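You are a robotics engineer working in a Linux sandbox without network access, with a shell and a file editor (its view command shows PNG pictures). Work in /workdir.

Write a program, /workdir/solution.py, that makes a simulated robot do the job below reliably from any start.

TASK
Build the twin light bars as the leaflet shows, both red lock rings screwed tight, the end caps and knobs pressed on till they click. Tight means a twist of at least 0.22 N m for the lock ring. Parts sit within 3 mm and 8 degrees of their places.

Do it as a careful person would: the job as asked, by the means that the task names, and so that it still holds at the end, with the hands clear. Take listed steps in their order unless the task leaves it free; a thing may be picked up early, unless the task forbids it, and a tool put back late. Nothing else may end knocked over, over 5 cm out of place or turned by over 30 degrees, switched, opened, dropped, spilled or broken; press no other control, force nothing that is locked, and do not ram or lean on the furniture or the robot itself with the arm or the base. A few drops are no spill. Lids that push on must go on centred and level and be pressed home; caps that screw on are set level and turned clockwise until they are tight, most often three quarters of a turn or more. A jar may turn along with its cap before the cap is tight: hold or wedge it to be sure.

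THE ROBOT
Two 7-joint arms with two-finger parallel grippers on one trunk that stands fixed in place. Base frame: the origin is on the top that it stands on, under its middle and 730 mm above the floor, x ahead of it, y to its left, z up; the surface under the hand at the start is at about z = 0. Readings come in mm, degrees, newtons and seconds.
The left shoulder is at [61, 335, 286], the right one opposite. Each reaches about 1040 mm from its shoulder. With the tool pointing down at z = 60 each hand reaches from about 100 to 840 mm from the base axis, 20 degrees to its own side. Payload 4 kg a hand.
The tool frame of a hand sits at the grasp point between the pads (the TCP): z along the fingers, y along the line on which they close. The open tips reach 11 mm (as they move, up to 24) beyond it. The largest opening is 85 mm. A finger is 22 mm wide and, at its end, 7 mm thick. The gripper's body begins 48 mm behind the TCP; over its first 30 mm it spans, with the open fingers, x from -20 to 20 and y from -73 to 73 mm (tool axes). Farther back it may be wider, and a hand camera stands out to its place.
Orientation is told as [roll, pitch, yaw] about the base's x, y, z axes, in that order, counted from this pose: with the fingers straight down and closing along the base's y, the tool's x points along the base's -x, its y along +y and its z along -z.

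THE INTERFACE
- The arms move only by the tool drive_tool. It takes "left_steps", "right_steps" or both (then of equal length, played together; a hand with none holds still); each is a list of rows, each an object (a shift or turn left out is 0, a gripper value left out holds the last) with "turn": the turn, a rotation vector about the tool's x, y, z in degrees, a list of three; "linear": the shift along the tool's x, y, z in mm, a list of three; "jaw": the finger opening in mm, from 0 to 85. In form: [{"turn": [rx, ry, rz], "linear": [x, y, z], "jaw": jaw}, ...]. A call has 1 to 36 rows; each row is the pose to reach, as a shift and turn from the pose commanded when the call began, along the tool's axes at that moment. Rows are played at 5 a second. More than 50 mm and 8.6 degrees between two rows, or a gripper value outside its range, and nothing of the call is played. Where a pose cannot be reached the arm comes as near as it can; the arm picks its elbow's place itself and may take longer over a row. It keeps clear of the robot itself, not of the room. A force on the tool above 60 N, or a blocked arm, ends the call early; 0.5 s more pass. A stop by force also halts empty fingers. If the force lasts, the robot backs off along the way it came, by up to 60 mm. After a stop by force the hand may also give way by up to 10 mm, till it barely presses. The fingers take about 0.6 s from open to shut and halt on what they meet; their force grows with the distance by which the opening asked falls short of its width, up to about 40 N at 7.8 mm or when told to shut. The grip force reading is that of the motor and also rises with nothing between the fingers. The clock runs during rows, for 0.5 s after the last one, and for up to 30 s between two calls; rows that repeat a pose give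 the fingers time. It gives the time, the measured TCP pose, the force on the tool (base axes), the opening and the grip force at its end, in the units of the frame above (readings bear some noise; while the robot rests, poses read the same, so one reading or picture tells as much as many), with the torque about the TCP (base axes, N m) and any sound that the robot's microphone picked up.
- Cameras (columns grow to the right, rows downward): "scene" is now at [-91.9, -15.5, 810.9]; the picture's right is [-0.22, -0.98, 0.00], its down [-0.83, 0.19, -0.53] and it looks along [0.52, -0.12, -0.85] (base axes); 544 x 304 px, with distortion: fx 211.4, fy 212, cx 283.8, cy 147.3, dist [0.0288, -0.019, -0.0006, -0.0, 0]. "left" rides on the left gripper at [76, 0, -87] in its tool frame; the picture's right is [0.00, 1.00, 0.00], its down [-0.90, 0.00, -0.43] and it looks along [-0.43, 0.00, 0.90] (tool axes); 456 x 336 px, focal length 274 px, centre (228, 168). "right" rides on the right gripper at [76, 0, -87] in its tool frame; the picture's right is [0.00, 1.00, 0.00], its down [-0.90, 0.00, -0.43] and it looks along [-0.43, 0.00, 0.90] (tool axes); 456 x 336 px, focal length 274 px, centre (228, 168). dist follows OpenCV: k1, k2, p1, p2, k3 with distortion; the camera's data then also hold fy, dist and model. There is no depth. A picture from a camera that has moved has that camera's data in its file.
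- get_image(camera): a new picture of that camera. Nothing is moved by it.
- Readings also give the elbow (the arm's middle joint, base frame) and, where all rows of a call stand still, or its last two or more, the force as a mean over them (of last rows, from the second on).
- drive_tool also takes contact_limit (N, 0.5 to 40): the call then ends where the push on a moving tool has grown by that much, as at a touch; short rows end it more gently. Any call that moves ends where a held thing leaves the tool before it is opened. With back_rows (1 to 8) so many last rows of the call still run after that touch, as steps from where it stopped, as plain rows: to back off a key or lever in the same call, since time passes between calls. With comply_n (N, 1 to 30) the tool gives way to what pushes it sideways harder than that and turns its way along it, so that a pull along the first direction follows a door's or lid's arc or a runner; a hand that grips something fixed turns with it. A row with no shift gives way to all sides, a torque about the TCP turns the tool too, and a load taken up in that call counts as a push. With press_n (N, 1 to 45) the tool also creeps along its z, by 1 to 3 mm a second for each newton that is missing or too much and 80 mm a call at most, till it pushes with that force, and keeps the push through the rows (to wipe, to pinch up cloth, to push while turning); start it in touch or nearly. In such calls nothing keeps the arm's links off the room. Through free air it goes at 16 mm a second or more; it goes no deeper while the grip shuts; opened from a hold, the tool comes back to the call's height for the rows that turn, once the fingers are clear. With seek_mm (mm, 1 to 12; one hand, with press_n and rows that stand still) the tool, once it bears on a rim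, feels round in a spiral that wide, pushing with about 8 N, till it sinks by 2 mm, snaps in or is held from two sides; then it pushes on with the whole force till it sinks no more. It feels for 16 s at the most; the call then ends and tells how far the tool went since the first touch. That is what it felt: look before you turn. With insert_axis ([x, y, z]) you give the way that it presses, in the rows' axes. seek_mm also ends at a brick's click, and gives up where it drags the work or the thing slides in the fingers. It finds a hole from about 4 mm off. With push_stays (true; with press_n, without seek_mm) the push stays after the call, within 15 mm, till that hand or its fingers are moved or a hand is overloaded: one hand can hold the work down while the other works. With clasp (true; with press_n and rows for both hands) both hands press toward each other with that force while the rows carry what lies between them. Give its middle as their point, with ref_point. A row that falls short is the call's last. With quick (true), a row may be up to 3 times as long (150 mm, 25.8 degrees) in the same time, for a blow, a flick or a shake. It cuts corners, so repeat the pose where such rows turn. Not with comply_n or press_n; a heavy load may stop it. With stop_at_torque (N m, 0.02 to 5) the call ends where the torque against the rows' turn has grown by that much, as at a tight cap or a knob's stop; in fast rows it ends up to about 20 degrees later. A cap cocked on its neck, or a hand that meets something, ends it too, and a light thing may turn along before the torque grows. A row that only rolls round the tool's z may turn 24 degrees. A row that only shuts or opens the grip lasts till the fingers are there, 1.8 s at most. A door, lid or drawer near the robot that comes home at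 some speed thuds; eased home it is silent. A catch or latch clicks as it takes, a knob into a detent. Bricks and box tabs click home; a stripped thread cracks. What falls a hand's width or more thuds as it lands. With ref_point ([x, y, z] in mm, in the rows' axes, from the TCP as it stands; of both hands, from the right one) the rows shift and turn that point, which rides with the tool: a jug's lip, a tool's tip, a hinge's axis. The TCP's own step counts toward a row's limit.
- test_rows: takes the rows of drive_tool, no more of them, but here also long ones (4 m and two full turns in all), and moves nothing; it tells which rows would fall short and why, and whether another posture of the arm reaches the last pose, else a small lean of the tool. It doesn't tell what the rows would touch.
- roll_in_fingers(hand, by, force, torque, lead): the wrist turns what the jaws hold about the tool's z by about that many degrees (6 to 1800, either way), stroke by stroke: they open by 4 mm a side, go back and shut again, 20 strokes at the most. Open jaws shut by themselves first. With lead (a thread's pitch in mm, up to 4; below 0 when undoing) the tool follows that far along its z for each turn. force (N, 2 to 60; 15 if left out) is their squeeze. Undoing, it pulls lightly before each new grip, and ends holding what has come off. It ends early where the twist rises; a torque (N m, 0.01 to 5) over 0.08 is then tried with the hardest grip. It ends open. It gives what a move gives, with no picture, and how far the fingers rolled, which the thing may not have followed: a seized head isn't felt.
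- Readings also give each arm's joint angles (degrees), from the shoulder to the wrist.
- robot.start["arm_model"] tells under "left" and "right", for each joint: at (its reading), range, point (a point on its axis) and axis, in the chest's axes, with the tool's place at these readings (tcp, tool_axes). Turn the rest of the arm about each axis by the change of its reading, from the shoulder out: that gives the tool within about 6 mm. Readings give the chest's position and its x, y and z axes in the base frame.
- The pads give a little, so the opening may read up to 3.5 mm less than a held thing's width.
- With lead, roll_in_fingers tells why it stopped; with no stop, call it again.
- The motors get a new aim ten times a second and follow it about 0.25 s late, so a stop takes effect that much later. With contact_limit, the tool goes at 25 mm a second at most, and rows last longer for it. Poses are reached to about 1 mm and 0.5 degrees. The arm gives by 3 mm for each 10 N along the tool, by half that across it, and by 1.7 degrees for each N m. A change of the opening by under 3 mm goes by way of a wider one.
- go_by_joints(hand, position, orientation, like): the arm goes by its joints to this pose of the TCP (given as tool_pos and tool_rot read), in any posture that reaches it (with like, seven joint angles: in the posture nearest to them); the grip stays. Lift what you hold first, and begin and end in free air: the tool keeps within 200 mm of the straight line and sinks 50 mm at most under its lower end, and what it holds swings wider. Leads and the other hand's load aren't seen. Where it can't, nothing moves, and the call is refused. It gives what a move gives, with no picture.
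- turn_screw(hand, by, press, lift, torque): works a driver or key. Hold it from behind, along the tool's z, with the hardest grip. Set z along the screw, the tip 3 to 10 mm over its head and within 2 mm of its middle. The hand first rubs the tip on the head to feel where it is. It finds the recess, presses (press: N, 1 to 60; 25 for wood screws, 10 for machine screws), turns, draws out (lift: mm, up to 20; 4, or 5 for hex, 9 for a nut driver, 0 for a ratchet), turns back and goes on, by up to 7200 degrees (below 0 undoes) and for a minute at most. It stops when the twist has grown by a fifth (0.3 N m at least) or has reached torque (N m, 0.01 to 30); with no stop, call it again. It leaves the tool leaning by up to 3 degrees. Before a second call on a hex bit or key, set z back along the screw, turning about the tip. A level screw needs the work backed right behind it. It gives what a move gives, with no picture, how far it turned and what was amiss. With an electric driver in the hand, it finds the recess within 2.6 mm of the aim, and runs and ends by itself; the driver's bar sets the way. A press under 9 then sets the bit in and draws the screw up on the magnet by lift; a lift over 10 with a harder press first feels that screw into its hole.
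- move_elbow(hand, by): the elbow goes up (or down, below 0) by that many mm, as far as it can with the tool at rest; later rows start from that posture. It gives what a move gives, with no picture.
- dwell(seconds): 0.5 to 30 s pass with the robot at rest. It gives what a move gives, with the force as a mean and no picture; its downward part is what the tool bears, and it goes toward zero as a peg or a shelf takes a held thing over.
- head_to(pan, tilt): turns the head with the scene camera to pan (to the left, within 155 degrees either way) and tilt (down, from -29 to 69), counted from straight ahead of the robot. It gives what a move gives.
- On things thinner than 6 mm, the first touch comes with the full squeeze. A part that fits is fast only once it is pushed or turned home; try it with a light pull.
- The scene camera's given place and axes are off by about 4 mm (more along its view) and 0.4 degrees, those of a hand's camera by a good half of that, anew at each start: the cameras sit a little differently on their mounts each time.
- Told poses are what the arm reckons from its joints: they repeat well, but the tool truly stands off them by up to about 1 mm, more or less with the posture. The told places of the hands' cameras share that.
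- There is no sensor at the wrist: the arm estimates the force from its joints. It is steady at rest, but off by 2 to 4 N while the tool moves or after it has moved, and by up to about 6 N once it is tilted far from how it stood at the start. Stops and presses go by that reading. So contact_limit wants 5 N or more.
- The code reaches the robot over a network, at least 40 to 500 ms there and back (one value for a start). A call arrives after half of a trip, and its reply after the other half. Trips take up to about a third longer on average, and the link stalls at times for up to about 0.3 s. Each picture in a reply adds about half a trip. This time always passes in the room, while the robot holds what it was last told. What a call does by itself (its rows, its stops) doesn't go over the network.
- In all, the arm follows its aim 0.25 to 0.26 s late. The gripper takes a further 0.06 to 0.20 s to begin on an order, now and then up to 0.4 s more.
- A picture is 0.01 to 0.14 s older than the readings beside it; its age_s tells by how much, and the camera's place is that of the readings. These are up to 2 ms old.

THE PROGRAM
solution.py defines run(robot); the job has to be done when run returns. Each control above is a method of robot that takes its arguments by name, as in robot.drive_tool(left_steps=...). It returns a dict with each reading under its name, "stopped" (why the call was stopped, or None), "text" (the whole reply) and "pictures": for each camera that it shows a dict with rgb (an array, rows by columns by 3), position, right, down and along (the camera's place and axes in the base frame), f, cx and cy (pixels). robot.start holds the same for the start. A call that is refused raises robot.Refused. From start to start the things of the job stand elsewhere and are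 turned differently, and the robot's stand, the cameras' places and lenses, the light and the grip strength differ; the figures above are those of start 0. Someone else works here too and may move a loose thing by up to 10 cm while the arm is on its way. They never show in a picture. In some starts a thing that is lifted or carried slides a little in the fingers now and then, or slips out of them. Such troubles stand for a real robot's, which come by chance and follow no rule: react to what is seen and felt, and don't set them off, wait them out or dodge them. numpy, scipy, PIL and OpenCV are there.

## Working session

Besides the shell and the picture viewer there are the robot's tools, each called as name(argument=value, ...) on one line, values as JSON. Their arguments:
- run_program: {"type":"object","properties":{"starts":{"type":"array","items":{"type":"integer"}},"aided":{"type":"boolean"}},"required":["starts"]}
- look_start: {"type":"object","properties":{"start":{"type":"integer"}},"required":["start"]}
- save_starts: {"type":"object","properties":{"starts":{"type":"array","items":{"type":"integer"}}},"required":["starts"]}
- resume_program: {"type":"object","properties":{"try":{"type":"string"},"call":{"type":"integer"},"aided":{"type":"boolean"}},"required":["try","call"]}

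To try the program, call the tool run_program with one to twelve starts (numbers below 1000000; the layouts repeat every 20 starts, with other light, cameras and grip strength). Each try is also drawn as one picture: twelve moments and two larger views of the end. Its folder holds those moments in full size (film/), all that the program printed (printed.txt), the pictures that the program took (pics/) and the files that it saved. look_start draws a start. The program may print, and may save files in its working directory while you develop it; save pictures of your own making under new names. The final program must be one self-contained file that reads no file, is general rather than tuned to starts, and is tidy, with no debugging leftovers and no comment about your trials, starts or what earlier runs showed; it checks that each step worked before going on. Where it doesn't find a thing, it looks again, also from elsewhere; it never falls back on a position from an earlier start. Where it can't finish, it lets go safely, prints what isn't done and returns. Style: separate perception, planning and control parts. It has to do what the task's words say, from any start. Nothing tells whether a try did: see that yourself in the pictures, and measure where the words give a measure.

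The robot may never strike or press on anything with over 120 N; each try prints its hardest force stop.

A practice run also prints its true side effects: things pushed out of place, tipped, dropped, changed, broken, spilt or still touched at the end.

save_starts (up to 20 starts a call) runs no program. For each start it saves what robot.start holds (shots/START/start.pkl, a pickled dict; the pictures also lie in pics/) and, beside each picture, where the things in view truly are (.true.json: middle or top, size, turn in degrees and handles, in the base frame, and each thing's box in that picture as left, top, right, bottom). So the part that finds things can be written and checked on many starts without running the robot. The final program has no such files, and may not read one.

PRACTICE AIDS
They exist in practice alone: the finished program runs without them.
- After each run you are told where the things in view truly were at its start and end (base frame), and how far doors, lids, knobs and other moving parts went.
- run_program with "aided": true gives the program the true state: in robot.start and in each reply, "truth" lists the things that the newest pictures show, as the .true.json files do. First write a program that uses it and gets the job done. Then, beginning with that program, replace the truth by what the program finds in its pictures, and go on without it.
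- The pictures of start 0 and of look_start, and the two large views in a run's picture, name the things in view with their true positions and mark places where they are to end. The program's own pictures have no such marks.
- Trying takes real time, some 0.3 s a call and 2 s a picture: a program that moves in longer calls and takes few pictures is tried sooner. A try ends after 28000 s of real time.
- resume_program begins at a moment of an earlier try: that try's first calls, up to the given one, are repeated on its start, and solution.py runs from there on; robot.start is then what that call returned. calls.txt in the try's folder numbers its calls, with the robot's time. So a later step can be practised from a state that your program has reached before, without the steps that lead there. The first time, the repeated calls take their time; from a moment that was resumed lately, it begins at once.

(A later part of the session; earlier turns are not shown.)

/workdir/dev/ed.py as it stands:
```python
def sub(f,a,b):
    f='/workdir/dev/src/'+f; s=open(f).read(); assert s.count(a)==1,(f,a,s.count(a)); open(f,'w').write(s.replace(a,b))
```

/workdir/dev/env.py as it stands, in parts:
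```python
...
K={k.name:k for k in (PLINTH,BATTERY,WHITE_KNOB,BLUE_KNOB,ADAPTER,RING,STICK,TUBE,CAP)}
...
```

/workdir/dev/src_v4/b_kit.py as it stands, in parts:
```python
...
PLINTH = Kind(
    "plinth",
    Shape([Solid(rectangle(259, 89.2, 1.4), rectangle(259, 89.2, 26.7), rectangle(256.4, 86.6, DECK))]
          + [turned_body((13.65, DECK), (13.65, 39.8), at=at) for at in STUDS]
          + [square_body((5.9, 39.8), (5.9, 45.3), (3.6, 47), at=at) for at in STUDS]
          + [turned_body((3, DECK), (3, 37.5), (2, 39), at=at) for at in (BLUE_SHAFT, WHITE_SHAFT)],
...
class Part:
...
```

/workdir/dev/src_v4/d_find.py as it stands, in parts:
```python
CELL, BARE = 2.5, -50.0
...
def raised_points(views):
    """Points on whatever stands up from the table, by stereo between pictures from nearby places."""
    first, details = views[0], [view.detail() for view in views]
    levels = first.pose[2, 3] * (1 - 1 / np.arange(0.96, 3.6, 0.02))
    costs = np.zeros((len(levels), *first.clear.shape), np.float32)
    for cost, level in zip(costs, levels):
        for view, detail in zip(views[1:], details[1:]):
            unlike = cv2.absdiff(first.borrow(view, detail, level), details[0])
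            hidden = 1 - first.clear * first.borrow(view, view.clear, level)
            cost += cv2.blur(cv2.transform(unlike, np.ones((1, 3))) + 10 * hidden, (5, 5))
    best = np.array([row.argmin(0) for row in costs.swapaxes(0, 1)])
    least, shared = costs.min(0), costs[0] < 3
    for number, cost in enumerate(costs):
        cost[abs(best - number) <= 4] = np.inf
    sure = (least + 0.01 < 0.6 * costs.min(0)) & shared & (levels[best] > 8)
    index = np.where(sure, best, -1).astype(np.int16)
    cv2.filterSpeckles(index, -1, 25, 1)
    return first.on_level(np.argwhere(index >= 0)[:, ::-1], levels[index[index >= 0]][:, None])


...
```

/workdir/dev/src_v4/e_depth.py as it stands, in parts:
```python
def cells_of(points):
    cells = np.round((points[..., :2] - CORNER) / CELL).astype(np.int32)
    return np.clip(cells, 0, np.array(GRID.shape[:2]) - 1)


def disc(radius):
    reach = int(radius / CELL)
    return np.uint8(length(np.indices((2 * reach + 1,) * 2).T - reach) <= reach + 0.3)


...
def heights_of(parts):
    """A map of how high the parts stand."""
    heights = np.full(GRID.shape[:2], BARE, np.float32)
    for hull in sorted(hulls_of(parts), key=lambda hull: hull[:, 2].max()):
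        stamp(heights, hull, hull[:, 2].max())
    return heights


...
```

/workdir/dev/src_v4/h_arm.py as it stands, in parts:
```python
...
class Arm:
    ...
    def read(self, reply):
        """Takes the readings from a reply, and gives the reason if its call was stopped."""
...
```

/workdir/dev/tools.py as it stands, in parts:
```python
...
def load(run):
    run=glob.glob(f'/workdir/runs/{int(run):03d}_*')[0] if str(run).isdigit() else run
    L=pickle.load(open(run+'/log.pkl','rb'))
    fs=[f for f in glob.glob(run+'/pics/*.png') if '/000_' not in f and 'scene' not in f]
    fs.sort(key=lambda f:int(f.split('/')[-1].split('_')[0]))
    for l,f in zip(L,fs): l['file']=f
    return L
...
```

```bash
cd /workdir/dev; cat src/g_plan.py
```

```text
class Terrain:
    """The heights of all obstacles, grown by a series of margins."""
    MARGINS = (-5, -2.5, 0, 2.5, 5, 7.5, 10, 15)
    COSTS = np.array([np.inf, 100, 42, 18, 8, 3.5, 1.5, 0.5])
    OVER_ALL_PARTS = DECK + STICK.height + 8

    def __init__(self, clutter, parts):
        self.heights = np.maximum(heights_of(parts), clutter)
        self.layers = np.dstack([(cv2.dilate if margin > 0 else cv2.erode)(self.heights, disc(abs(margin))) + margin
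                                 for margin in self.MARGINS])

    def overlaps(self, points):
        return self.layers[tuple(cells_of(points).T)] - points[:, 2:]

    def crowding(self, points):
        """A cost for how near these points come to an obstacle or to the robot's own columns."""
        room = length(points[::5, None, :2] - COLUMNS).min() - COLUMN_RADIUS
        return self.COSTS[(self.overlaps(points) > 0).any(0) | np.less(room, self.MARGINS)].max(initial=0)

    def blocks(self, points):
        return (self.heights[tuple(cells_of(points).T)] > points[:, 2]).any()

    def arch(self, route, points, floor):
        """A route lifted between its ends, so that points that ride with the tool pass over everything."""
        bodies = [carry(pose, points) for pose in route]
        lifts = [max(self.overlaps(body)[:, -1].max(), floor - body[:, 2].min()) for body in bodies]
        needed = ndimage.maximum_filter1d([pose[2, 3] + lift for pose, lift in zip(route, lifts)], 5)
        heights = np.minimum(np.maximum.accumulate(needed), np.maximum.accumulate(needed[::-1])[::-1])
        corners = [route[0], *(raised(pose, max(z - pose[2, 3], 0)) for pose, z in zip(route, heights)), route[-1]]
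        legs = [line_between(a, b, 34 if apart(a, b) > 0.1 else 20) for a, b in zip(corners, corners[1:])]
        return sum(legs, [])

    def way(self, side, start, goal, openings, load=None):
        """Poses that take a hand and its load to the goal in an arch, and keep the wrist off its stops.

        An empty hand stays higher than any part could stand, as parts may have been moved.
        """
        points = np.vstack([hand_points(round(opening)) for opening in openings] + ([load.points] if load else []))
        floor = 15 if load or apart(start, goal) < 30 else self.OVER_ALL_PARTS
        ways = [self.arch(route_between(side, start, goal, turns), points, floor) for turns in (0, 1, -1)]
        return min(ways, key=lambda way: roll_after(side, [start] + way) + len(way))


LOOK_HEIGHT, HOVER_GAP, HOVER_BACK = 50, 20, 25
PICK_SLACK, TIGHT_SLACK = 16, 8
MOST_LEAN, TIP_GAP = 62, 1.5
DETOUR_COST, RETRY_COST, DAZZLE_COST, HOPELESS_COST = 15, 30, 40, 200


def grip_on(kind, yaw=0, tilt=0):
    """The usual grip of an upright part, with the pads as deep at any tilt of the tool."""
    pinch = tip_reach(kind.width) - 4
    lowest = 4 * np.cos(np.radians(tilt)) + 11 * abs(np.sin(np.radians(tilt)))
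    tool = tool_pose(0, 0, kind.grip_height - pinch - 4 + lowest, yaw, tilt) @ pose_of((0, 0, -pinch))
    return Load(kind, inverse(tool), kind.width)


@lru_cache
def all_grips(kind):
    """Every way to hold a part (across its axis, by its ends or aslant), each with a cost for how slight it is."""
    pinches = [(0, tool_pose(0, 0, z, yaw, tilt), width) for z, yaw, width in kind.holds for tilt in range(0, 360, 15)]
    by_ends = product([0], (90, -90), range(0, kind.symmetry or 1, 90))
    aslant = product([DETOUR_COST], (30, -30, 60, -60), (60, 90, 120))
    for cost, turn, tilt in (*by_ends, *aslant):
        tool = pose_of(kind.middle, (turn, 0, 0)) @ tool_pose(0, 0, 0, 0, tilt)
        pinches.append((cost, tool, 2 * np.abs(carry(inverse(tool), kind.shape.corners)[:, 1]).max()))
    grips = [(0, grip_on(kind))]
    for (cost, tool, width), aside, depth in product(pinches, (0, 4, -4), (3, 8)):
        held = inverse(tool @ pose_of((aside, 0, depth - tip_reach(width))))
        if width < WIDE_OPEN - 5 and carry(held, kind.shape.corners)[:, 2].min() > -45:
            grips.append((cost + (10 - depth) / 2 + abs(aside) / 8 + width / 30, Load(kind, held, width)))
    return grips


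@lru_cache
def spins(step):
    """The turns about z by all multiples of a step."""
    return np.array([upright(yaw=yaw) for yaw in range(0, 360, step)])


def alike(kind, pose):
    """The poses that are the same to a part as this one."""
    return pose @ spins(kind.symmetry or 10)


def handy(tool):
    """Whether a tool points more or less down, closes more or less on the level and has its camera off the table."""
    return -tool[2, 2] > np.cos(np.radians(MOST_LEAN)) and abs(tool[2, 1]) < 0.3 and tool[2] @ CAMERA_MOUNT[:, 3] > 35


def tip_height(tool, opening):
    return carry(tool, finger_hulls(opening)[:2])[..., 2].min()


def ways_down(load):
    """The ways to set a load on the table at the origin, as (cost, its pose), from the cheapest up.

    A squat part may be let go with a slight lean, from which it settles on its base.
    """
    turns = [(0, (0, 0, 0))] + [(2 * DETOUR_COST, turn) for turn in 90 * np.vstack([np.eye(3)[:2], -np.eye(3)[:2]])]
    if load.kind.height <= 30:
        turns += [(4, turn / 5) for _, turn in turns[1:]]
    if load.kind is TUBE:
        turns.append((0, (0, 180, 0)))
    ways = []
    for cost, turn in turns:
        pose = pose_of(turn=turn) @ pose_of(-load.kind.middle)
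        pose = raised(pose, -carry(pose, load.kind.shape.corners)[:, 2].min())
        tool = pose @ inverse(load.pose)
        fall = max(TIP_GAP - tip_height(tool, load.width), 0)
        if handy(tool) and fall < 200 / load.kind.height:
            ways.append((cost + fall + lean_of(tool @ DOWN) / 8, raised(pose, fall)))
    return sorted(ways, key=lambda way: way[0])


def ways_up(part):
    """The ways to take a part as it lies, as (least cost with setting it down, grip, tool poses, their costs)."""
    kind, ways = part.kind, []
    poses = part.pose @ spins(kind.symmetry if kind.symmetry and part.stands or kind is BATTERY else 15)
    for slightness, load in all_grips(kind):
        tools = poses @ inverse(load.pose)
        grasps = [tool for tool in tools if handy(tool) and tip_height(tool, load.width) > TIP_GAP]
        costs = [slightness + lean_of(tool @ DOWN) / 8 + 10 * abs(tool[2, 1]) for tool in grasps]
        downs = ways_down(load) if grasps else []
        if downs:
            ways.append((min(costs) + downs[0][0], load, grasps, costs))
    return sorted(ways, key=lambda way: way[0])


@dataclass
class Move:
    """A way to take a part to a goal: the arm, how it holds the part, and the tool's pose at both ends."""
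    cost: float = np.inf
    side: str = None
    load: Load = None
    release: np.ndarray = None
    grasp: np.ndarray = None
    part: Part = None
    opening: float = 0  # of the fingers as they come down around the part
    seat: Part = None  # none where the goal is a free spot on the table


class Planner:
    """Chooses parts, arms and grips that are in reach and keep the hand clear."""

    def __init__(self, bench):
        self.bench = bench
        self.dazzled = None  # the side whose camera is overexposed; its arm only does what the other cannot
        self.tried = []  # (side, tool pose) that the present step has used without getting done

    def terrain(self, without=None):
        return Terrain(self.bench.clutter, [part for part in self.bench.known() if part is not without])

    def terrain_at(self, seat):
        """The obstacles around a seat, without what stands on it or under it."""
        bench = self.bench
        beside = [other.placed(bench.plinth.pose) for other in bench.fitted if other not in bench.below(seat)]
        return Terrain(bench.clutter, beside + bench.loose)

    def effort(self, side, tool, terrain, rise):
        """A cost for an arm to come down to a tool pose, to see what it does there and to rise again."""
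        posture = Posture(side, tool)
        if terrain.blocks(posture.forearm_points()):
            return np.inf
        tries = sum(side == other_side and length((tool - other)[:3, 3]) < 60 and angle_between(tool, other) < 25
                    for other_side, other in self.tried)
        strain = max(posture.strain(), Posture(side, raised(tool, rise)).strain())
        poor_sight = DAZZLE_COST * (side == self.dazzled) + DETOUR_COST * terrain.blocks(carry(tool, SIGHT_LINES))
        return strain + RETRY_COST * tries + poor_sight

    def easiest(self, side, tools, terrain, opening, rise=LOOK_HEIGHT, surcharges=0):
        """The cost and the index of the easiest of these poses for an arm to come down to."""
        efforts = np.array([self.effort(side, tool, terrain, rise) for tool in tools]) + surcharges
        best = np.inf, 0
        for index in np.argsort(efforts):
            if efforts[index] < best[0]:
                best = min(best, (efforts[index] + terrain.crowding(carry(tools[index], hand_points(opening))), index))
        return best

    # ---- Moves

    def to_seat(self, seat):
        """The cheapest move of a standing part to this seat."""
        kind, goal, best = seat.kind, self.bench.plinth.pose @ seat.pose, Move()
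        terrains = {part: self.terrain(without=part) for part in self.bench.loose if part.kind is kind and part.stands}
        at_seat, rise, opening = self.terrain_at(seat), kind.entry + HOVER_GAP, kind.width + PICK_SLACK
        yaws = range(0, 90, 15) if kind is ADAPTER else (0,)
        for tilt, yaw, side in product((0, 10, -10, 20, -20, 30, -30, 40, -40), yaws, SIDES):
            if abs(tilt) / 4 + 1 > best.cost:
                break
            load = grip_on(kind, yaw, tilt)
            releases = alike(kind, goal) @ inverse(load.pose)
            placing, release = self.easiest(side, releases, at_seat, kind.width + TIGHT_SLACK, rise)
            for part, terrain in terrains.items():
                grasps = alike(kind, part.pose) @ inverse(load.pose)
                picking, grasp = self.easiest(side, grasps, terrain, opening, max(goal[2, 3] + rise, 130))
                cost = picking + placing + abs(tilt) / 4 + apart(part.pose, goal) / 200
                if cost < best.cost:
                    best = Move(cost, side, load, releases[release], grasps[grasp], part, opening, seat)
        return best

    def free_spots(self, terrain):
        """A few places in the work area with the most room around them, each with a cost."""
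        room = CELL * ndimage.distance_transform_edt(terrain.heights < 0)
        costs = (80 - room).clip(0) / 10 + length((GRID - (330, 0)) / (100, 200))
        costs[self.bench.work_area == 0] = np.inf
        spots = []
        for _ in range(5):
            cell = np.unravel_index(costs.argmin(), costs.shape)
            spots.append((costs[cell], GRID[cell]))
            costs[length(GRID - GRID[cell]) < 90] = np.inf
        return [(cost - spots[0][0], spot) for cost, spot in spots if cost < np.inf]

    def righting_cost(self, goal, terrain):
        """A cost for taking up a part that lies like this with a leaning tool, so as to stand it up."""
        heading = np.degrees(np.arctan2(goal[1, 2], goal[0, 2]))
        tools = [tool_pose(*goal[:2, 3], 28, heading + turn, tilt) for turn, tilt in ((0, 45), (180, -45))]
        return min(self.easiest(side, tools, terrain, 40)[0] for side in SIDES)

    def landing(self, side, load, terrain, spots, limit=np.inf):
        """The cheapest way under a limit for an arm to set its load down on one of the spots."""
        best = Move(limit)
        for (way_cost, rest), (spot_cost, spot) in product(ways_down(load), spots):
            if way_cost + spot_cost + 1 > best.cost:
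                continue
            goals = upright(*spot) @ spins(30) @ rest
            surcharges = [way_cost + spot_cost + terrain.crowding(Part(load.kind, goal).points)
                          + (self.righting_cost(goal, terrain) if abs(rest[2, 2]) < 0.5 else 0) for goal in goals]
            releases = goals @ inverse(load.pose)
            cost, index = self.easiest(side, releases, terrain, load.width + PICK_SLACK, 130, surcharges)
            if cost < best.cost:
                best = Move(cost, side, load, releases[index])
        return best

    def put_down(self, side, load):
        terrain = self.terrain()
        return self.landing(side, load, terrain, self.free_spots(terrain))

    def set_aside(self, part):
        """The cheapest move of a part to a free spot: upright, or else so that the next move can right it."""
        terrain = self.terrain(without=part)
        spots, best = self.free_spots(terrain), Move()
        for (least, load, grasps, costs), side in product(ways_up(part), SIDES):
            if least + 3 > best.cost:
                break
            opening = min(load.width + TIGHT_SLACK + 2, WIDE_OPEN)
            picking, grasp = self.easiest(side, grasps, terrain, opening, 130, costs)
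            move = self.landing(side, load, terrain, spots, best.cost - picking - 1) if picking < np.inf else Move()
            if move.side:
                best = replace(move, cost=picking + move.cost, grasp=grasps[grasp], part=part, opening=opening)
        return best

    def asides(self, parts):
        """Yields the moves that set aside those of these parts that can be taken."""
        return (move for move in map(self.set_aside, parts) if move.side)

    def detour(self, aside, seat):
        """A move that sets a part aside, with the cost of filling the seat afterwards added to its own."""
        goal, later = aside.release @ aside.load.pose, copy(self)
        moved = Part(aside.part.kind, upright(*goal[:2, 3], 0, yaw_of(goal)))
        later.bench = copy(self.bench)
        later.bench.loose = [moved if part is aside.part else part for part in self.bench.loose]
        return replace(aside, cost=aside.cost + DETOUR_COST + later.to_seat(seat).cost)

    def next_move(self, seat):
        """The move that serves this seat best. Fallen parts are stood up first, and parts in the way are set aside."""
        loose = self.bench.loose
        fallen = sorted((part for part in loose if not part.stands), key=lambda part: -part.middle[2])
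        righting = next(self.asides(fallen), None)
        if righting:
            return righting
        direct, wanted = self.to_seat(seat), [part for part in loose if part.kind is seat.kind]
        if direct.cost < 2 * DETOUR_COST or not wanted:
            return direct
        ends = wanted + [seat.placed(self.bench.plinth.pose)]
        gaps = {part: min(apart(part.pose, end.pose) for end in ends) for part in loose}
        near = sorted((part for part in loose if gaps[part] < 130), key=gaps.get)
        detours = [self.detour(aside, seat) for aside in self.asides(near)]
        best = min([direct] + detours, key=lambda move: move.cost)
        return best if best.cost < HOPELESS_COST else next((move for move in detours if move.part not in wanted), best)

    # ---- Places to look and to work from

    def lookouts(self):
        """The lookouts of each arm that sees well; where only one does, it looks at the far half of the table too."""
        places = LOOKOUTS + FAR_LOOKOUTS if self.dazzled else LOOKOUTS
        return {side: places for side in SIDES if side != self.dazzled}

    def parking_place(self, side):
        return own_side(side, *(PARKED_WIDE if side == self.dazzled else PARKED))

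    def close_lookouts(self, spot):
        """An arm, and tool poses from which its camera sees a spot from near by and from all sides."""
        terrain = self.terrain()
        floor = DECK + 30 + max(kind.height * (self.bench.lacking(kind) > 0) for kind in KINDS)
        plans = {side: [] for side in SIDES}
        for quarter in range(0, 360, 90):
            tools, costs = [], []
            for turn, (slant, tilt), distance in product((0, -30, 30), ((35, 0), (35, -20), (15, 0), (15, 20)),
                                                         (180, 220, 280, 360, 440)):
                tool = tool_pose(0, 0, 0, quarter + turn, tilt)
                eye = carry(tool_pose(*spot, quarter + turn, -slant), (0, 0, -distance))
                tools.append(shifted(tool, eye - (tool @ CAMERA_MOUNT)[:3, 3]))
                hidden = terrain.blocks(np.linspace(spot, eye, 60)[8:])
                costs.append(distance / 50 + abs(turn) / 60 - slant / 20 + 8 * hidden + 99 * (tools[-1][2, 3] < floor))
            for side in SIDES:
                cost, index = self.easiest(side, tools, terrain, WIDE_OPEN, 20, costs)
                if cost < 20:
                    plans[side].append((cost - 20, tools[index]))
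        side = min(plans, key=lambda side: sum(cost for cost, _ in plans[side]))
        return side, sorted((tool for _, tool in plans[side]), key=lambda tool: Posture(side, tool).roll)

    def over_seat(self, seat, near_side):
        """An arm and its easiest grasp from straight above on a part that is on its seat."""
        tools = alike(seat.kind, self.bench.plinth.pose @ seat.pose) @ inverse(grip_on(seat.kind).pose)
        terrain, opening = self.terrain_at(seat), seat.kind.width + TIGHT_SLACK
        _, index, side = min((*self.easiest(side, tools, terrain, opening, surcharges=3 * (side != near_side)), side)
                             for side in SIDES)
        return side, tools[index]
```

```bash
cd /workdir/dev; cat src/i_build.py
```

```text
class Builder:
    """Does the job step by step, with one arm at a time."""
    TRIES = 20

    def __init__(self, robot):
        self.robot = robot
        self.sounds = []
        self.arms = {side: Arm(robot, side, self.sounds) for side in SIDES}
        self.arm = self.arms["left"]
        self.bench = Bench()
        self.planner = Planner(self.bench)
        self.first_rounds, self.rounds = [], 0
        self.way_back = Move()  # returns the load to where it was taken from

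    # ---- Getting about

    def go(self, goal, jaw=None):
        """Takes the working hand to a pose; where its arm meets a limit, once more from the usual posture."""
        terrain = self.planner.terrain()
        try:
            with suppress(OutOfReach):
                self.arm.travel(goal, terrain, jaw)
                return
            self.park(self.arm)
            self.arm.travel(goal, terrain, jaw)
        except Hindered:
            self.planner.tried.append((self.arm.side, goal))
            raise

    def park(self, arm):
        """Takes an arm out of the way and into its usual posture."""
        goal = raised(self.planner.parking_place(arm.side), arm.load.kind.height if arm.load else 0)
        if apart(arm.aim, goal) > 10:
            try:
                arm.travel(goal, self.planner.terrain())
            except OutOfReach:
                arm.rise(max(goal[2, 3] - arm.aim[2, 3], 0))
        if np.abs(arm.joints - PARKED_JOINTS).max() > 30 or arm.awkward() or apart(arm.aim, goal) > 10:
            arm.unwind(goal)

    def use(self, side):
        """Makes this arm the working one, in a good posture and with the other one out of its way."""
        for other in SIDES.keys() - {side}:
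            self.park(self.arms[other])
        self.arm = self.arms[side]
        if self.arm.awkward():
            self.park(self.arm)

    # ---- Looking around

    def look_from(self, tool):
        """A picture from a pose, or from as near to it as the arm comes."""
        with suppress(OutOfReach):
            self.go(tool, WIDE_OPEN)
        return self.arm.look()

    def look_around(self, steps):
        """Rounds of pictures of the whole table: one round for each step aside from the lookouts."""
        rounds = [[] for _ in steps]
        for side, lookouts in self.planner.lookouts().items():
            self.use(side)
            for (x, y, *rest), (views, (dx, dy)) in product(lookouts, zip(rounds, steps)):
                views.append(self.look_from(own_side(side, x + dx, y + dy, *rest)))
        return rounds

    def check_exposure(self, views):
        """Notes if the brighter camera's half of a round is overexposed; the round is then of no use."""
        levels = np.median(np.reshape([view.brightness() for view in views], (len(SIDES), -1)), axis=1)
        level, side = max(zip(levels, SIDES))
        if BLIND(self.robot): level, side = 255, BLIND(self.robot)  #DEV
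        if level > OVEREXPOSED:
            self.planner.dazzled = side
            raise Setback(f"the {side} camera is overexposed")

    def calibrate(self, side):
        """Finds a camera's true place on its hand by looking at the plinth from several sides."""
        self.use(side)
        x, y = self.bench.plinth.pose[:2, 3]
        tools = [tool_pose(x - 20, y, z, SIDES[side] * yaw) for yaw, z in ((0, 190), (90, 160), (180, 140), (250, 170))]
        mount = self.bench.calibrate([self.look_from(tool) for tool in tools])
        if mount is not None:
            self.arm.mount = mount
        elif side != self.planner.dazzled:
            raise Setback("the plinth is not seen clearly")

    def get_bearings(self):
        """Finds the plinth, the cameras' places, the parts and the obstacles; from other places at each try."""
        self.use("right")
        steps = np.add(STEREO_STEPS, (-15 * (self.rounds % 3), 20 * (self.rounds % 2)))
        self.rounds += 1
        rounds = self.look_around(steps)
        if not self.planner.dazzled:
            self.check_exposure(rounds[0])
        if not self.bench.find_plinth(rounds):
            raise Setback("the plinth is not found")
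        for side in reversed(SIDES):
            self.calibrate(side)
        mounts = [self.arms[side].mount for side, lookouts in self.planner.lookouts().items() for _ in lookouts]
        for views in rounds:
            for view, mount in zip(views, mounts):
                view.pose = view.tool @ mount
        self.bench.take_stock(rounds[0])
        for view in sum(rounds, []):
            view.cache.clear()
        self.bench.map_clutter(rounds)
        self.first_rounds = list(zip(steps, rounds))
        note("STEP", "battery pack", self.arm.reply["clock"])  #DEV
        return True

    def inspect(self, kind, spot):
        """Looks closely for a missing part around a spot, and tells whether it is there."""
        side, tools = self.planner.close_lookouts(spot)
        self.use(side)
        note("inspect", kind.name, spot, side, len(tools))  #DEV
        return len(tools) > 1 and self.bench.identify([self.look_from(tool) for tool in tools], kind, spot)

    def take_stock(self, seat):
        """Checks all parts' places, and searches for the parts that are missing; from other places each time."""
        step, first_views = self.first_rounds[self.rounds % len(self.first_rounds)]
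        self.rounds += 1
        views, = self.look_around([step])
        self.bench.review(views)
        if seat in self.bench.fitted or self.bench.lacking(seat.kind):
            self.come_over(seat)
        for kind in KINDS:
            for spot in self.bench.suspects(views, first_views, kind) if self.bench.lacking(kind) else ():
                if self.bench.lacking(kind):
                    self.inspect(kind, spot)

    # ---- Picking up and putting down

    def locate(self, part, least=1.0):
        """Looks at a loose part and brings its pose up to date; it is a setback if it has gone."""
        if self.bench.locate(self.arm.look(), part) < least:
            self.bench.forget(part)
            raise Setback(f"the {part.kind.name} is not where it was")

    def rehearse(self, move):
        """Whether the working arm can make the whole move from its present posture."""
        above, terrain = raised(move.grasp, LOOK_HEIGHT), self.planner.terrain(without=move.part)
        return self.arm.can_follow(terrain.way(move.side, self.arm.aim, above, [move.opening]), [move.grasp],
                                   terrain.way(move.side, move.grasp, move.release, [move.load.width], move.load))

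    def can_make(self, move):
        """Whether the working arm can make a move; where its present posture won't do, it takes the usual one."""
        if self.rehearse(move):
            return True
        self.park(self.arm)
        return self.rehearse(move)

    def approach(self, seat):
        """Brings an open hand over the next part to move, and gives the move as a close look bears it out."""
        for _ in range(10):
            move = self.planner.next_move(seat)
            if move.side is None:
                raise Setback(f"no {seat.kind.name} is found within reach")
            note("plan", move.part.kind.name, "to seat" if move.seat else "aside", move.side, round(move.cost, 1), move.load.width, move.grasp[:3, 3], lean_and_yaw(move.grasp)[0], round(lean_and_yaw(move.grasp)[1]), move.release[:3, 3], lean_and_yaw(move.release)[0], round(lean_and_yaw(move.release)[1]), "ends at lean", round(lean_of(move.release @ move.load.pose)))  #DEV
            self.use(move.side)
            self.planner.tried.append((move.side, move.grasp))
            if not self.can_make(move):
                self.planner.tried.append((move.side, move.release))
                continue
            planned = copy(move.part)
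            self.go(raised(move.grasp, LOOK_HEIGHT), move.opening)
            self.locate(move.part)
            if length(move.part.middle - planned.middle) < 5 and angle_between(move.part.pose, planned.pose) < 12:
                return replace(move, grasp=move.part.pose @ inverse(planned.pose) @ move.grasp)
            self.planner.tried.pop()
        raise Setback(f"no way is found to take the {seat.kind.name}")

    def pick(self, move):
        """Comes down around the part, notes how it sits between the fingers, and grips it."""
        arm, part, load = self.arm, move.part, copy(move.load)
        arm.slide(raised(move.grasp, LOOK_HEIGHT - 5))
        arm.slide(move.grasp, 5, contact_limit=12)
        self.locate(part, least=0.3)
        seen = inverse(arm.aim) @ part.pose
        offset = (seen - load.pose)[:3, 3]
        if part.stands and length(offset) > 5:
            raise Setback(f"the {part.kind.name} has moved")
        load.pose = shifted(load.pose, offset * (1, 0, 1))
        if part.kind is ADAPTER:
            load.pose = load.pose @ upright(yaw=wrapped(yaw_of(inverse(load.pose) @ seen), 90))
        self.bench.forget(part)
        arm.set_jaw(0)
        note("grip", offset, arm.opening, arm.joints)  #DEV
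        if move.seat is None and arm.opening > 10:
            load.width = min(load.width, arm.opening)  # a part that is pinched aslant may turn
        if not -3.6 < arm.opening - load.width < 2:
            arm.set_jaw(move.opening)
            raise Setback(f"the {part.kind.name} is not properly in the fingers")
        arm.load, self.way_back = load, replace(move, release=move.grasp)

    def put_down(self, move):
        """Sets the load gently on the table, and looks how it has come to rest."""
        arm, goal = self.arm, Part(move.load.kind, move.release @ move.load.pose)
        self.go(raised(move.release, 2 * HOVER_GAP))
        doubt = 0.5 if follow_load(arm.look(), arm.load) else 1.5 * HOVER_GAP
        release = goal.pose @ inverse(arm.load.pose)
        arm.slide(raised(release, doubt + 8), 6)
        arm.push(raised(release, -doubt), 1.5, 6)
        arm.let_go(PICK_SLACK)
        self.bench.forget(goal)
        arm.rise(Terrain.OVER_ALL_PARTS - tip_height(arm.aim, move.load.width))
        return self.inspect(goal.kind, goal.middle)

    # ---- Fitting

    def watch_load(self):
        """A picture with the load in it; it is a setback if the load has slid."""
        view = self.arm.look()
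        if not follow_load(view, self.arm.load):
            raise Setback(f"the {self.arm.load.kind.name} has slid in the fingers")
        return view

    def line_up(self, move):
        """Brings the load just over its seat, and gives the tool's pose with the load seated."""
        def seated(place):
            tools = alike(kind, place) @ inverse(self.arm.load.pose)
            return min(tools, key=lambda tool: angle_between(move.release, tool))

        kind = move.seat.kind
        goal = seated(self.bench.plinth.pose @ move.seat.pose)
        self.go(shifted(raised(goal, kind.entry + HOVER_GAP), goal[:3, 0] * (-HOVER_BACK, -HOVER_BACK, 0)))
        view = self.watch_load()
        place = self.bench.sight(view.without(self.arm.load.placed(view.tool).hulls()), move.seat)
        if place is None:
            raise Setback(f"the seat of the {kind.name} is not seen")
        self.arm.slide(raised(seated(place), kind.entry + HOVER_GAP - 4))
        self.arm.slide(raised(seated(place), kind.entry + 5), 4, contact_limit=12)
        self.watch_load()
        note("over", (self.arm.aim - seated(place))[:2, 3])  #DEV
        return seated(place)

    def clicked(self):
        """Whether a catch has been heard to take in this step, and not to let go since."""
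        heard = " ".join(self.sounds)
        return heard.rfind("snap") > heard.rfind("pop")

    def push_home(self, kind, goal):
        """Lowers the load onto its seat, and tells whether it has gone in."""
        landing = raised(goal, THREAD_LENGTH if kind is RING else 0)
        for force in (8, 14) if kind.clicks else (8,):
            self.arm.push(raised(landing, -12), 2.8 if kind is TUBE else 1.5, force)
            gap = self.arm.pose[2, 3] - landing[2, 3]
            note("push", round(gap, 1), self.sounds)  #DEV
            if self.clicked() or gap > kind.entry - 4:
                break
        return self.clicked() or -5 < gap < (SEATED if kind is RING else 2.5)

    def insert(self, move):
        """Puts the load on its seat; where it catches on the way in, tries again a little to the side."""
        arm, kind = self.arm, move.seat.kind
        for x, y, yaw in ((0, 0, 0), (0, 0, 0), (0.9, 0, 4), (-0.9, 0, -4), (0, 0.9, -4), (0, -0.9, 4)):
            goal = self.line_up(move) @ arm.load.pose @ upright(x, y, 0, yaw) @ inverse(arm.load.pose)
            arm.slide(raised(goal, kind.entry + 3))
            if self.push_home(kind, goal):
                break
        else:
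            raise Setback(f"the {kind.name} does not go onto its seat")
        arm.let_go(TIGHT_SLACK)
        self.bench.fitted.append(move.seat)
        arm.rise(LOOK_HEIGHT)

    def come_over(self, seat):
        """Looks at a seat from straight above, and gives the tool's pose for the usual grip on the part there."""
        side, tool = self.planner.over_seat(seat, self.arm.side)
        self.use(side)
        self.go(raised(tool, LOOK_HEIGHT), seat.kind.width + TIGHT_SLACK)
        view, before = self.arm.look(), self.bench.plinth.pose
        self.bench.follow_plinth(view.without(seat.placed(before).hulls(), 6))
        self.bench.check_seat(view, seat)
        return self.bench.plinth.pose @ inverse(before) @ tool

    def press(self, seat, tool):
        """Presses a knob or a cap home with the shut fingertips."""
        on_top = raised(tool, seat.kind.height + tip_reach(0) - seat.kind.grip_height)
        self.arm.set_jaw(0)
        self.arm.slide(raised(on_top, seat.kind.entry + 3), 6)
        for force in (10, 20):
            if not self.clicked():
                self.arm.push(raised(on_top, -12), 1.5, force)
                note("press", round(self.arm.pose[2, 3] - on_top[2, 3], 1), self.sounds)  #DEV
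        home = self.clicked() or self.arm.pose[2, 3] < on_top[2, 3] + 1
        self.arm.rise(LOOK_HEIGHT - seat.kind.height)
        self.arm.set_jaw(seat.kind.width + TIGHT_SLACK)
        if not home:
            raise Setback(f"the {seat.kind.name} does not click home")

    def tighten(self, tool):
        """Screws a lock ring down till it takes well over the twist asked for."""
        self.arm.slide(raised(tool, THREAD_LENGTH - 1), 5, contact_limit=12)
        for _ in range(4):
            stopped = self.arm.roll(1.6 * TIGHT_TWIST)
            note("roll", self.arm.reply["fingers rolled"], self.arm.pose[:3, 3] - tool[:3, 3])  #DEV
            if stopped or self.arm.pose[2, 3] < tool[2, 3] - SEATED:
                break
        self.arm.rise(LOOK_HEIGHT)
        if "torque asked for" not in str(stopped):
            raise Setback("the lock ring has not come tight")

    def make_fast(self, seat):
        """Makes sure that a part is on its seat, and screws or presses it home if it is of that sort."""
        tool = self.come_over(seat)
        if seat not in self.bench.fitted:
            raise Setback(f"the {seat.kind.name} is not on its seat")
        self.planner.tried.append((self.arm.side, tool))
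        if seat.kind is RING:
            self.tighten(tool)
        elif seat.kind.clicks:
            self.press(seat, tool)

    def advance(self, seat):
        """Makes the next move toward filling a seat, and tells whether its part is fitted and fast."""
        fast = False
        if seat not in self.bench.fitted:
            move = self.approach(seat)
            self.pick(move)
            if move.seat is None:
                if not self.put_down(move):
                    raise Setback(f"the {move.part.kind.name} has not stayed where it was put")
                return False
            self.insert(move)
            fast = self.clicked() if seat.kind.clicks else seat.kind is not RING
        if not fast:
            self.make_fast(seat)
        if self.bench.check_seat(self.arm.look(), seat) > SEATED:
            raise Setback(f"the {seat.kind.name} is not down on its seat")
        return True

    # ---- The whole job

    def free_hand(self):
        """Sets down what the working hand holds, or lifts the empty hand clear."""
        arm = self.arm
        if arm.holds_load():
            move = self.planner.put_down(arm.side, arm.load)
            self.put_down(move if move.side else self.way_back)
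        else:
            if arm.load:
                self.bench.forget(arm.load.placed(arm.pose))
                arm.let_go(TIGHT_SLACK)
            arm.rise(np.clip(340 - arm.aim[2, 3], 0, 2 * LOOK_HEIGHT))

    def persist(self, step, recover=None):
        """Repeats a step till it tells that it is done; after a setback, frees the hand and recovers first."""
        troubled = False
        self.planner.tried.clear()
        self.sounds.clear()
        for _ in range(self.TRIES):
            try:
                if troubled:
                    self.free_hand()
                if troubled and recover:
                    recover()
                troubled = False
                if step():
                    return True
            except (Setback, self.robot.Refused) as setback:
                print(f"Setback: {setback}.")
                note("SETBACK", setback)  #DEV
                troubled = True
        return False

    def withdraw(self):
        self.free_hand()
        self.park(self.arm)
        return True

    def build(self):
        """Does the job as far as it can, and gives the seats that are left."""
        left = list(SEATS)
        if self.persist(self.get_bearings):
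            while left and self.persist(partial(self.advance, left[0]), partial(self.take_stock, left[0])):
                left.pop(0)
                if left: note("STEP", left[0].kind.name, self.arm.reply["clock"])  #DEV
        self.persist(self.withdraw)
        return left


def run(robot):
    left = Builder(robot).build()
    print(f"Not done: {', '.join(seat.kind.name for seat in left)}." if left else "The twin light bars are built.")
```

```bash
cd /workdir/dev; cat env.py; cat > t33.py <<'P'
exec(open('/workdir/dev/env.py').read())
import glob
tot=np.zeros((4,4))
for f in sorted(glob.glob('/tmp/pts/*.pkl')):
    pl,loose,pts,wa=pickle.load(open(f,'rb'))
    near=CELL*ndimage.distance_transform_edt(wa==0)<30
    row=[]
    for k in range(4):
        c=heights_of([])
        for P in pts:
            p=P[k]; np.maximum.at(c,tuple(cells_of(p).T),p[:,2])
        c=cv2.morphologyEx(c,cv2.MORPH_CLOSE,disc(20))
        lab,n=ndimage.label(c>0)
        sp=[]
        for i in range(1,n+1):
            m=lab==i
            if m.sum()<60 and (m&near).any(): sp.append((int(m.sum()),int(c[m].max())))
        row.append((int((c>0).sum()),sp))
        tot[k]+= ((c>0).sum(),len(sp),sum(h>60 for _,h in sp),c[c>0].sum()/1000)
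    print(f.split('/')[-1][:-4],*row)
print(tot)
P
python3 t33.py
```

```text
from tools import *
import time,resource
for f in sorted(glob.glob('/workdir/dev/src/[a-g]*.py')): exec(open(f).read())
def note(*a): pass
def rss(): return resource.getrusage(resource.RUSAGE_SELF).ru_maxrss//1024
K={k.name:k for k in (PLINTH,BATTERY,WHITE_KNOB,BLUE_KNOB,ADAPTER,RING,STICK,TUBE,CAP)}
def runs(*pats): return sorted(sum([glob.glob('/workdir/runs/'+a) for a in pats],[]))
def mkbench(s):
    L=load(runs(s)[0]); L=L[:max(i for i,l in enumerate(L) if l['tag']=='calib')+1]
    b=Bench()
    V=[mkview(View,l) for l in L if l['tag'] in('survey','stereo')]; b.find_plinth([V[k::3] for k in range(3)])
    m={side:b.calibrate([mkview(View,l) for l in L if l['tag']=='calib' and l['side']==side]) for side in SIDES}
    V=[mkview(View,l,m[l['side']]) for l in L if l['tag'] in('survey','stereo')]
    b.take_stock(V[::3]); b.map_clutter([V[k::3] for k in range(3)])
    return b,V
def rest(kind,x,y,yaw,turn):
    p=upright(yaw=yaw)@pose_of(turn=turn)@pose_of(-kind.middle)
    return shifted(p,(x,y,-carry(p,kind.shape.corners)[:,2].min()))
def desc(m):
    if not m.side: return 'NONE'
    return f"{m.side} c{m.cost:.1f} w{m.load.width:.0f} leanG {lean_of(m.grasp@DOWN):.0f} tipG {tip_height(m.grasp,m.load.width):.1f} leanR {lean_of(m.release@DOWN):.0f} ends {lean_of(m.release@m.load.pose):.0f} at {np.round((m.release@m.load.pose)[:3,3])}"
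026_start208 (26504, [(13, 15)]) (25634, []) (25512, []) (25409, [])
026_start209 (25420, [(20, 15), (14, 15)]) (24455, []) (24444, []) (24213, [])
026_start210 (27794, [(14, 15)]) (27496, [(12, 15)]) (27407, []) (27082, [])
026_start211 (24989, [(16, 15)]) (24818, []) (24803, []) (24775, [])
026_start212 (25372, [(14, 15)]) (25022, []) (24682, []) (24325, [])
026_start213 (26685, []) (26201, []) (26171, []) (25845, [])
026_start214 (26967, [(14, 15)]) (26721, []) (26656, []) (26268, [])
026_start215 (26106, [(11, 15)]) (25841, []) (25511, []) (25441, [])
028_start300 (26542, [(15, 15), (13, 15), (18, 15), (16, 15)]) (25914, []) (25874, []) (25622, [])
028_start301 (27110, [(5, 288)]) (26473, []) (26327, []) (26238, [])
028_start302 (28850, []) (28555, []) (28497, []) (28411, [])
028_start316 (26121, [(11, 15), (52, 16)]) (25866, []) (25836, []) (25737, [])
028_start317 (25849, [(20, 15), (9, 15), (5, 285)]) (25427, []) (25310, []) (25228, [])
028_start318 (25295, [(18, 15)]) (24667, []) (24525, []) (24375, [])
028_start319 (25475, [(20, 22)]) (25151, []) (24995, []) (24848, [])
029_start303 (26950, [(1, 289), (5, 289)]) (26629, []) (26408, []) (26360, [])
029_start304 (25254, [(5, 287)]) (24825, []) (24738, []) (24642, [])
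029_start305 (25059, []) (24269, []) (24215, []) (23787, [])
029_start306 (24641, [(22, 15)]) (24056, [(16, 15)]) (23982, []) (23801, [])
029_start307 (27810, [(6, 288)]) (27543, []) (27423, []) (27158, [])
029_start312 (25702, [(20, 15)]) (25281, []) (25062, []) (25035, [])
029_start315 (26037, [(13, 15), (20, 15)]) (25613, []) (25465, []) (25377, [])
030_start404 (26076, [(55, 143), (5, 286)]) (25568, [(55, 143)]) (25482, [(55, 143)]) (25300, [(55, 143)])
030_start406 (26039, [(43, 146)]) (25286, [(43, 146)]) (25102, [(43, 146)]) (25007, [(43, 146)])
030_start408 (25712, [(13, 15), (16, 15)]) (24675, []) (24624, []) (24557, [])
030_start409 (24099, []) (23619, []) (23601, []) (23548, [])
030_start410 (27329, []) (27109, []) (27072, []) (26791, [])
030_start417 (25857, [(20, 15)]) (25425, []) (25290, []) (25204, [])
030_start418 (26175, [(7, 287)]) (25790, []) (25720, []) (25315, [])
031_start400 (26714, [(5, 284)]) (26276, []) (26073, []) (25991, [])
031_start405 (25357, []) (24647, []) (24593, []) (24286, [])
031_start413 (26691, [(5, 287), (20, 16)]) (26119, []) (26089, []) (26019, [])
031_start414 (25522, [(14, 15), (10, 15), (3, 15)]) (25090, []) (24904, []) (24787, [])
031_start416 (27666, [(17, 16)]) (26863, []) (26848, []) (26709, [])
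031_start419 (25600, [(15, 15), (12, 15)]) (25142, []) (25025, []) (24969, [])
042_start500 (25820, []) (25599, []) (25573, []) (25442, [])
042_start501 (26005, []) (25294, []) (24930, []) (24783, [])
042_start502 (25682, [(10, 15)]) (25073, []) (25039, []) (25011, [])
042_start503 (27268, [(15, 15), (11, 15), (22, 42)]) (26248, [(10, 15), (19, 42)]) (26140, []) (25787, [])
042_start504 (25877, [(12, 15), (3, 285)]) (25612, [(12, 15)]) (25311, []) (25232, [])
042_start506 (25047, []) (24702, []) (24398, []) (24334, [])
042_start516 (25482, [(1, 35), (37, 16)]) (25067, [(1, 35), (37, 16)]) (24910, [(1, 35)]) (24854, [(1, 35)])
043_start505 (24250, [(7, 15), (2, 15), (10, 15)]) (23801, []) (23758, []) (23423, [])
043_start507 (27622, [(14, 15), (18, 15), (5, 287)]) (26936, [(11, 15)]) (26906, [(11, 15)]) (26871, [])
043_start508 (24797, [(17, 15)]) (24021, []) (23993, []) (23874, [])
043_start509 (24013, [(6, 284)]) (23676, []) (23545, []) (23123, [])
043_start510 (25965, [(4, 285)]) (25579, []) (25554, []) (25288, [])
043_start511 (26000, [(16, 15), (1, 22), (6, 286), (3, 286)]) (25515, []) (25351, []) (25049, [])
043_start512 (25572, [(11, 15), (15, 15)]) (25022, []) (24999, []) (24866, [])
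[[1274769.        67.        18.    118223.33]
 [1250211.        10.         2.    117618.99]
 [1244673.         4.         2.    117470.53]
 [1236397.         3.         2.    117181.79]]
```

```bash
cd /workdir/dev; cat > t34.py <<'P'
exec(open('/workdir/dev/env.py').read())
ims=[]
for r in ('030_start404','030_start406','043_start509','042_start516'):
    pl,loose,pts,wa=pickle.load(open(f'/tmp/pts/{r}.pkl','rb'))
    row=[]
    for k in (0,2):
        c=heights_of([])
        for P in pts:
            p=P[k]; np.maximum.at(c,tuple(cells_of(p).T),p[:,2])
        c=cv2.morphologyEx(c,cv2.MORPH_CLOSE,disc(20))
        im=cv2.applyColorMap(np.uint8(np.clip(c,0,255)),cv2.COLORMAP_JET); im[c<0]=255; im[(c<0)&(wa>0)]=220
        h=heights_of([Part(PLINTH,pl)]+[Part(K[n],p) for n,p in loose]); im[h>0]=(0,0,0)
        row.append(im[::-1,::-1])
    ims.append(np.hstack(row))
cv2.imwrite('/tmp/cl.png',np.vstack(ims))
P
python3 t34.py
```

```text
(no output)
```

View /tmp/cl.png

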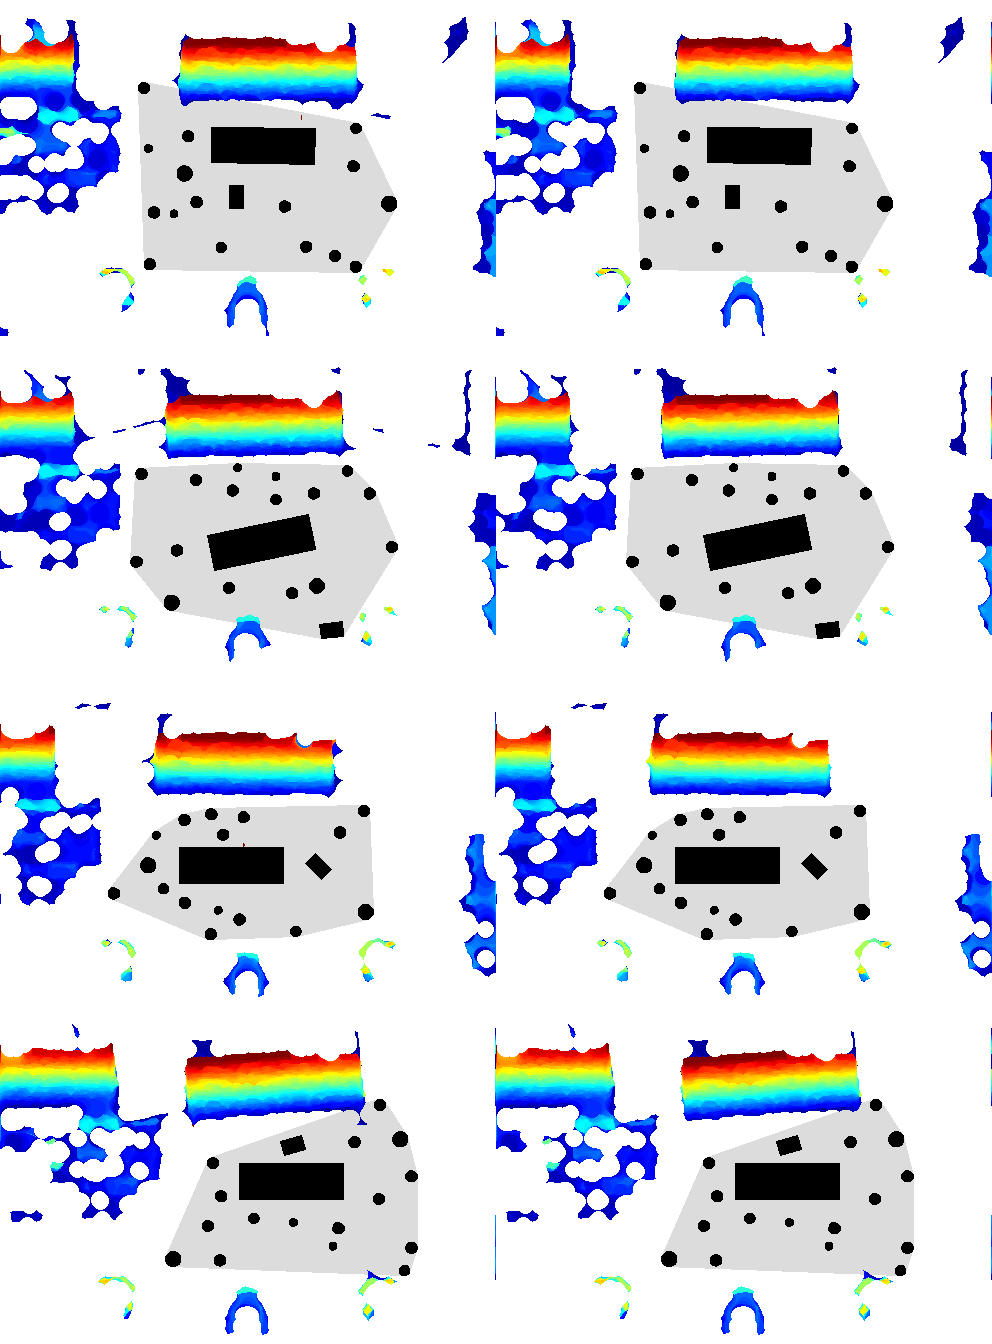

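```bash
cd /workdir/dev; python3 - <<'P'
from ed import sub
sub('src/d_find.py','''    sure = (least + 0.01 < 0.6 * costs.min(0)) & shared & (levels[best] > 8)
''','''    blank = len(views[1:]) * cv2.blur(np.abs(details[0]).sum(2), (5, 5))  # the cost of a match with no texture at all
    sure = (least + 0.01 < 0.6 * costs.min(0)) & (least < 0.7 * blank) & shared & (levels[best] > 8)
''')
P
cat ed.py; grep -n "blank" src/d_find.py; cat src/h_arm.py; ./mkfinal.sh
```

```text
def sub(f,a,b):
    f='/workdir/dev/src/'+f; s=open(f).read(); assert s.count(a)==1,(f,a,s.count(a)); open(f,'w').write(s.replace(a,b))


# =============================================================================
# Control
# =============================================================================


class Setback(Exception):
    """A step did not go as planned."""


class Hindered(Setback):
    """An arm has not got to a pose."""


class OutOfReach(Hindered):
    """An arm cannot get to a pose from its present posture."""


class Arm:
    """One arm with its gripper and its camera."""

    def __init__(self, robot, side, sounds):
        self.robot, self.side, self.sounds = robot, side, sounds
        self.mount = CAMERA_MOUNT
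        self.load = None
        self.read(robot.start)
        self.aim = self.pose

    def read(self, reply):
        """Takes the readings from a reply, and gives the reason if its call was stopped."""
        def reading(name):
            return np.array(reply[f"{self.side}_{name}"], float)

        turn = Rotation.from_euler("xyz", reading("tool_rot"), degrees=True).as_rotvec(degrees=True)
        self.pose = pose_of(reading("tool_pos"), turn) @ DOWN
        self.opening, self.joints, self.elbow = float(reading("width")), reading("joint angles"), reading("elbow")
        self.sounds += [line[6:].strip() for line in reply["text"].splitlines() if line.startswith("heard:")]
        if "heard:" in reply["text"] or reply["stopped"] and "changed by as much" not in reply["stopped"]: note("reply", str(reply["stopped"])[:95], self.sounds[-2:], reading("ft_force"))  #DEV
        self.reply = reply  #DEV
        return reply["stopped"]

    def holds_load(self):
        return self.load is not None and self.opening > self.load.width - 4

    def rows(self, poses, **more):
        steps = [inverse(self.aim) @ pose for pose in poses]
        return {f"{self.side}_steps": [{"linear": step[:3, 3].tolist(), "turn": turn_of(step).tolist(), **more}
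                                       for step in steps]}

    def can_follow(self, *legs):
        """Whether the arm can go through these lists of poses, as far as that can be tested."""
        skip = sum(map(len, legs)) // 30 + 1
        try:
            reply = self.robot.test_rows(**self.rows([pose for leg in legs for pose in leg[::-skip][::-1]]))
        except self.robot.Refused:
            note("test refused")  #DEV
            return True
        if "fall short" in reply["text"]: note("test", reply["text"][:200].replace("\n", " "))  #DEV
        return "fall short" not in reply["text"]

    def drive(self, poses, jaw=None, **options):
        """Plays the poses as rows, and gives the reason if that was stopped."""
        for first in range(0, len(poses), 36):
            batch = poses[first:first + 36]
            rows = self.rows(batch) if jaw is None else self.rows(batch, jaw=float(min(jaw, WIDE_OPEN)))
            reply = self.robot.drive_tool(**rows, **options)
            stopped = self.read(reply)
            short = length((self.pose - batch[-1])[:3, 3]) > 8 or angle_between(self.pose, batch[-1]) > 3
            self.aim = self.pose if stopped or short else batch[-1]
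            if short and not stopped: note("short", batch[-1][:3, 3], lean_and_yaw(batch[-1]), self.pose[:3, 3], self.joints, [x[:200] for x in self.reply["text"].splitlines() if not x.startswith(("left_", "right_", "chest", "head", "clock"))])  #DEV
            if self.load and (not self.holds_load() or "left the tool" in str(stopped)):
                raise Setback(f"the {self.load.kind.name} slipped out of the fingers")
            if stopped:
                return stopped
            if short and "out of reach" in reply["text"]:
                raise OutOfReach(f"the {self.side} arm fell short")
            if short:
                raise Hindered(f"the {self.side} arm was held back")
        return None

    def move(self, poses, jaw=None, **options):
        """Plays the poses and comes to rest; any stop is a setback."""
        easing = line_between(([self.aim] + poses)[-2], poses[-1], 7)
        stopped = self.drive(poses[:-1] + easing + poses[-1:], jaw, **options)
        if stopped:
            raise Hindered(stopped)

    def slide(self, goal, stride=15, **options):
        """Goes straight to a pose."""
        self.move(line_between(self.aim, goal, stride), **options)

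    def rise(self, height):
        """Goes straight up, as far as the arm reaches."""
        with suppress(OutOfReach):
            self.slide(raised(self.aim, height))

    def travel(self, goal, terrain, jaw=None):
        """Goes over all obstacles to the goal."""
        openings = {self.opening, self.opening if jaw is None else jaw}
        self.move(terrain.way(self.side, self.aim, goal, openings, self.load), jaw)

    def awkward(self):
        """Whether the shoulder, the elbow or the wrist has drifted toward its limits."""
        swivel = Posture(self.side, self.pose).swivel(self.elbow)
        return self.joints[[1, 5]].min() < 6 or np.abs(self.joints[[0, 2, 4]]).max() > 135 or not -45 < swivel < 65

    def unwind(self, pose):
        """Goes by the joints into the usual posture, with the tool pointing down at this pose.

        Where the tool would swing too wide on that way, the wrist is straightened first.
        """
        for _ in range(3):
            with suppress(self.robot.Refused):
                self.read(self.robot.go_by_joints(hand=self.side, position=pose[:3, 3].tolist(),
                                                  orientation=[0, 0, float(yaw_of(pose @ DOWN))], like=PARKED_JOINTS))
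                self.aim = self.pose
                if self.awkward(): note("unwind left awkward", self.joints)  #DEV
                return
            note("unwind refused", self.joints)  #DEV
            with suppress(OutOfReach):
                self.slide(straightened(self.aim, self.elbow), 30)

    def push(self, goal, stride, force):
        """Goes toward a pose till something pushes back with this force."""
        with suppress(OutOfReach):
            self.drive(line_between(self.aim, goal, stride), contact_limit=force)

    def roll(self, torque):
        """Screws on what is between the fingers for a while, and gives the reason if that was stopped."""
        reply = self.robot.roll_in_fingers(hand=self.side, by=1500, force=25, torque=torque, lead=THREAD_LEAD)
        stopped = self.read(reply)
        self.aim = self.pose
        return stopped

    def set_jaw(self, opening):
        self.drive([self.aim], opening)

    def let_go(self, slack):
        opening, self.load = self.load.width + slack, None
        self.set_jaw(opening)

    def look(self):
        """Takes a picture; it also tells the tool's pose more finely than the readings do."""
        reply = self.robot.get_image(camera=self.side)
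        view = View(reply["pictures"][self.side], self.mount, self.opening)
        self.aim = view.tool
        record(self, reply, view)  #DEV
        return view
1923 ../solution.py
unused: []
long: []Traceback (most recent call last):
  File "<stdin>", line 2, in <module>
  File "/workdir/dev/ed.py", line 2, in sub
    f='/workdir/dev/src/'+f; s=open(f).read(); assert s.count(a)==1,(f,a,s.count(a)); open(f,'w').write(s.replace(a,b))
                               ~~~~^^^
FileNotFoundError: [Errno 2] No such file or directory: '/workdir/dev/src/src/d_find.py'
```

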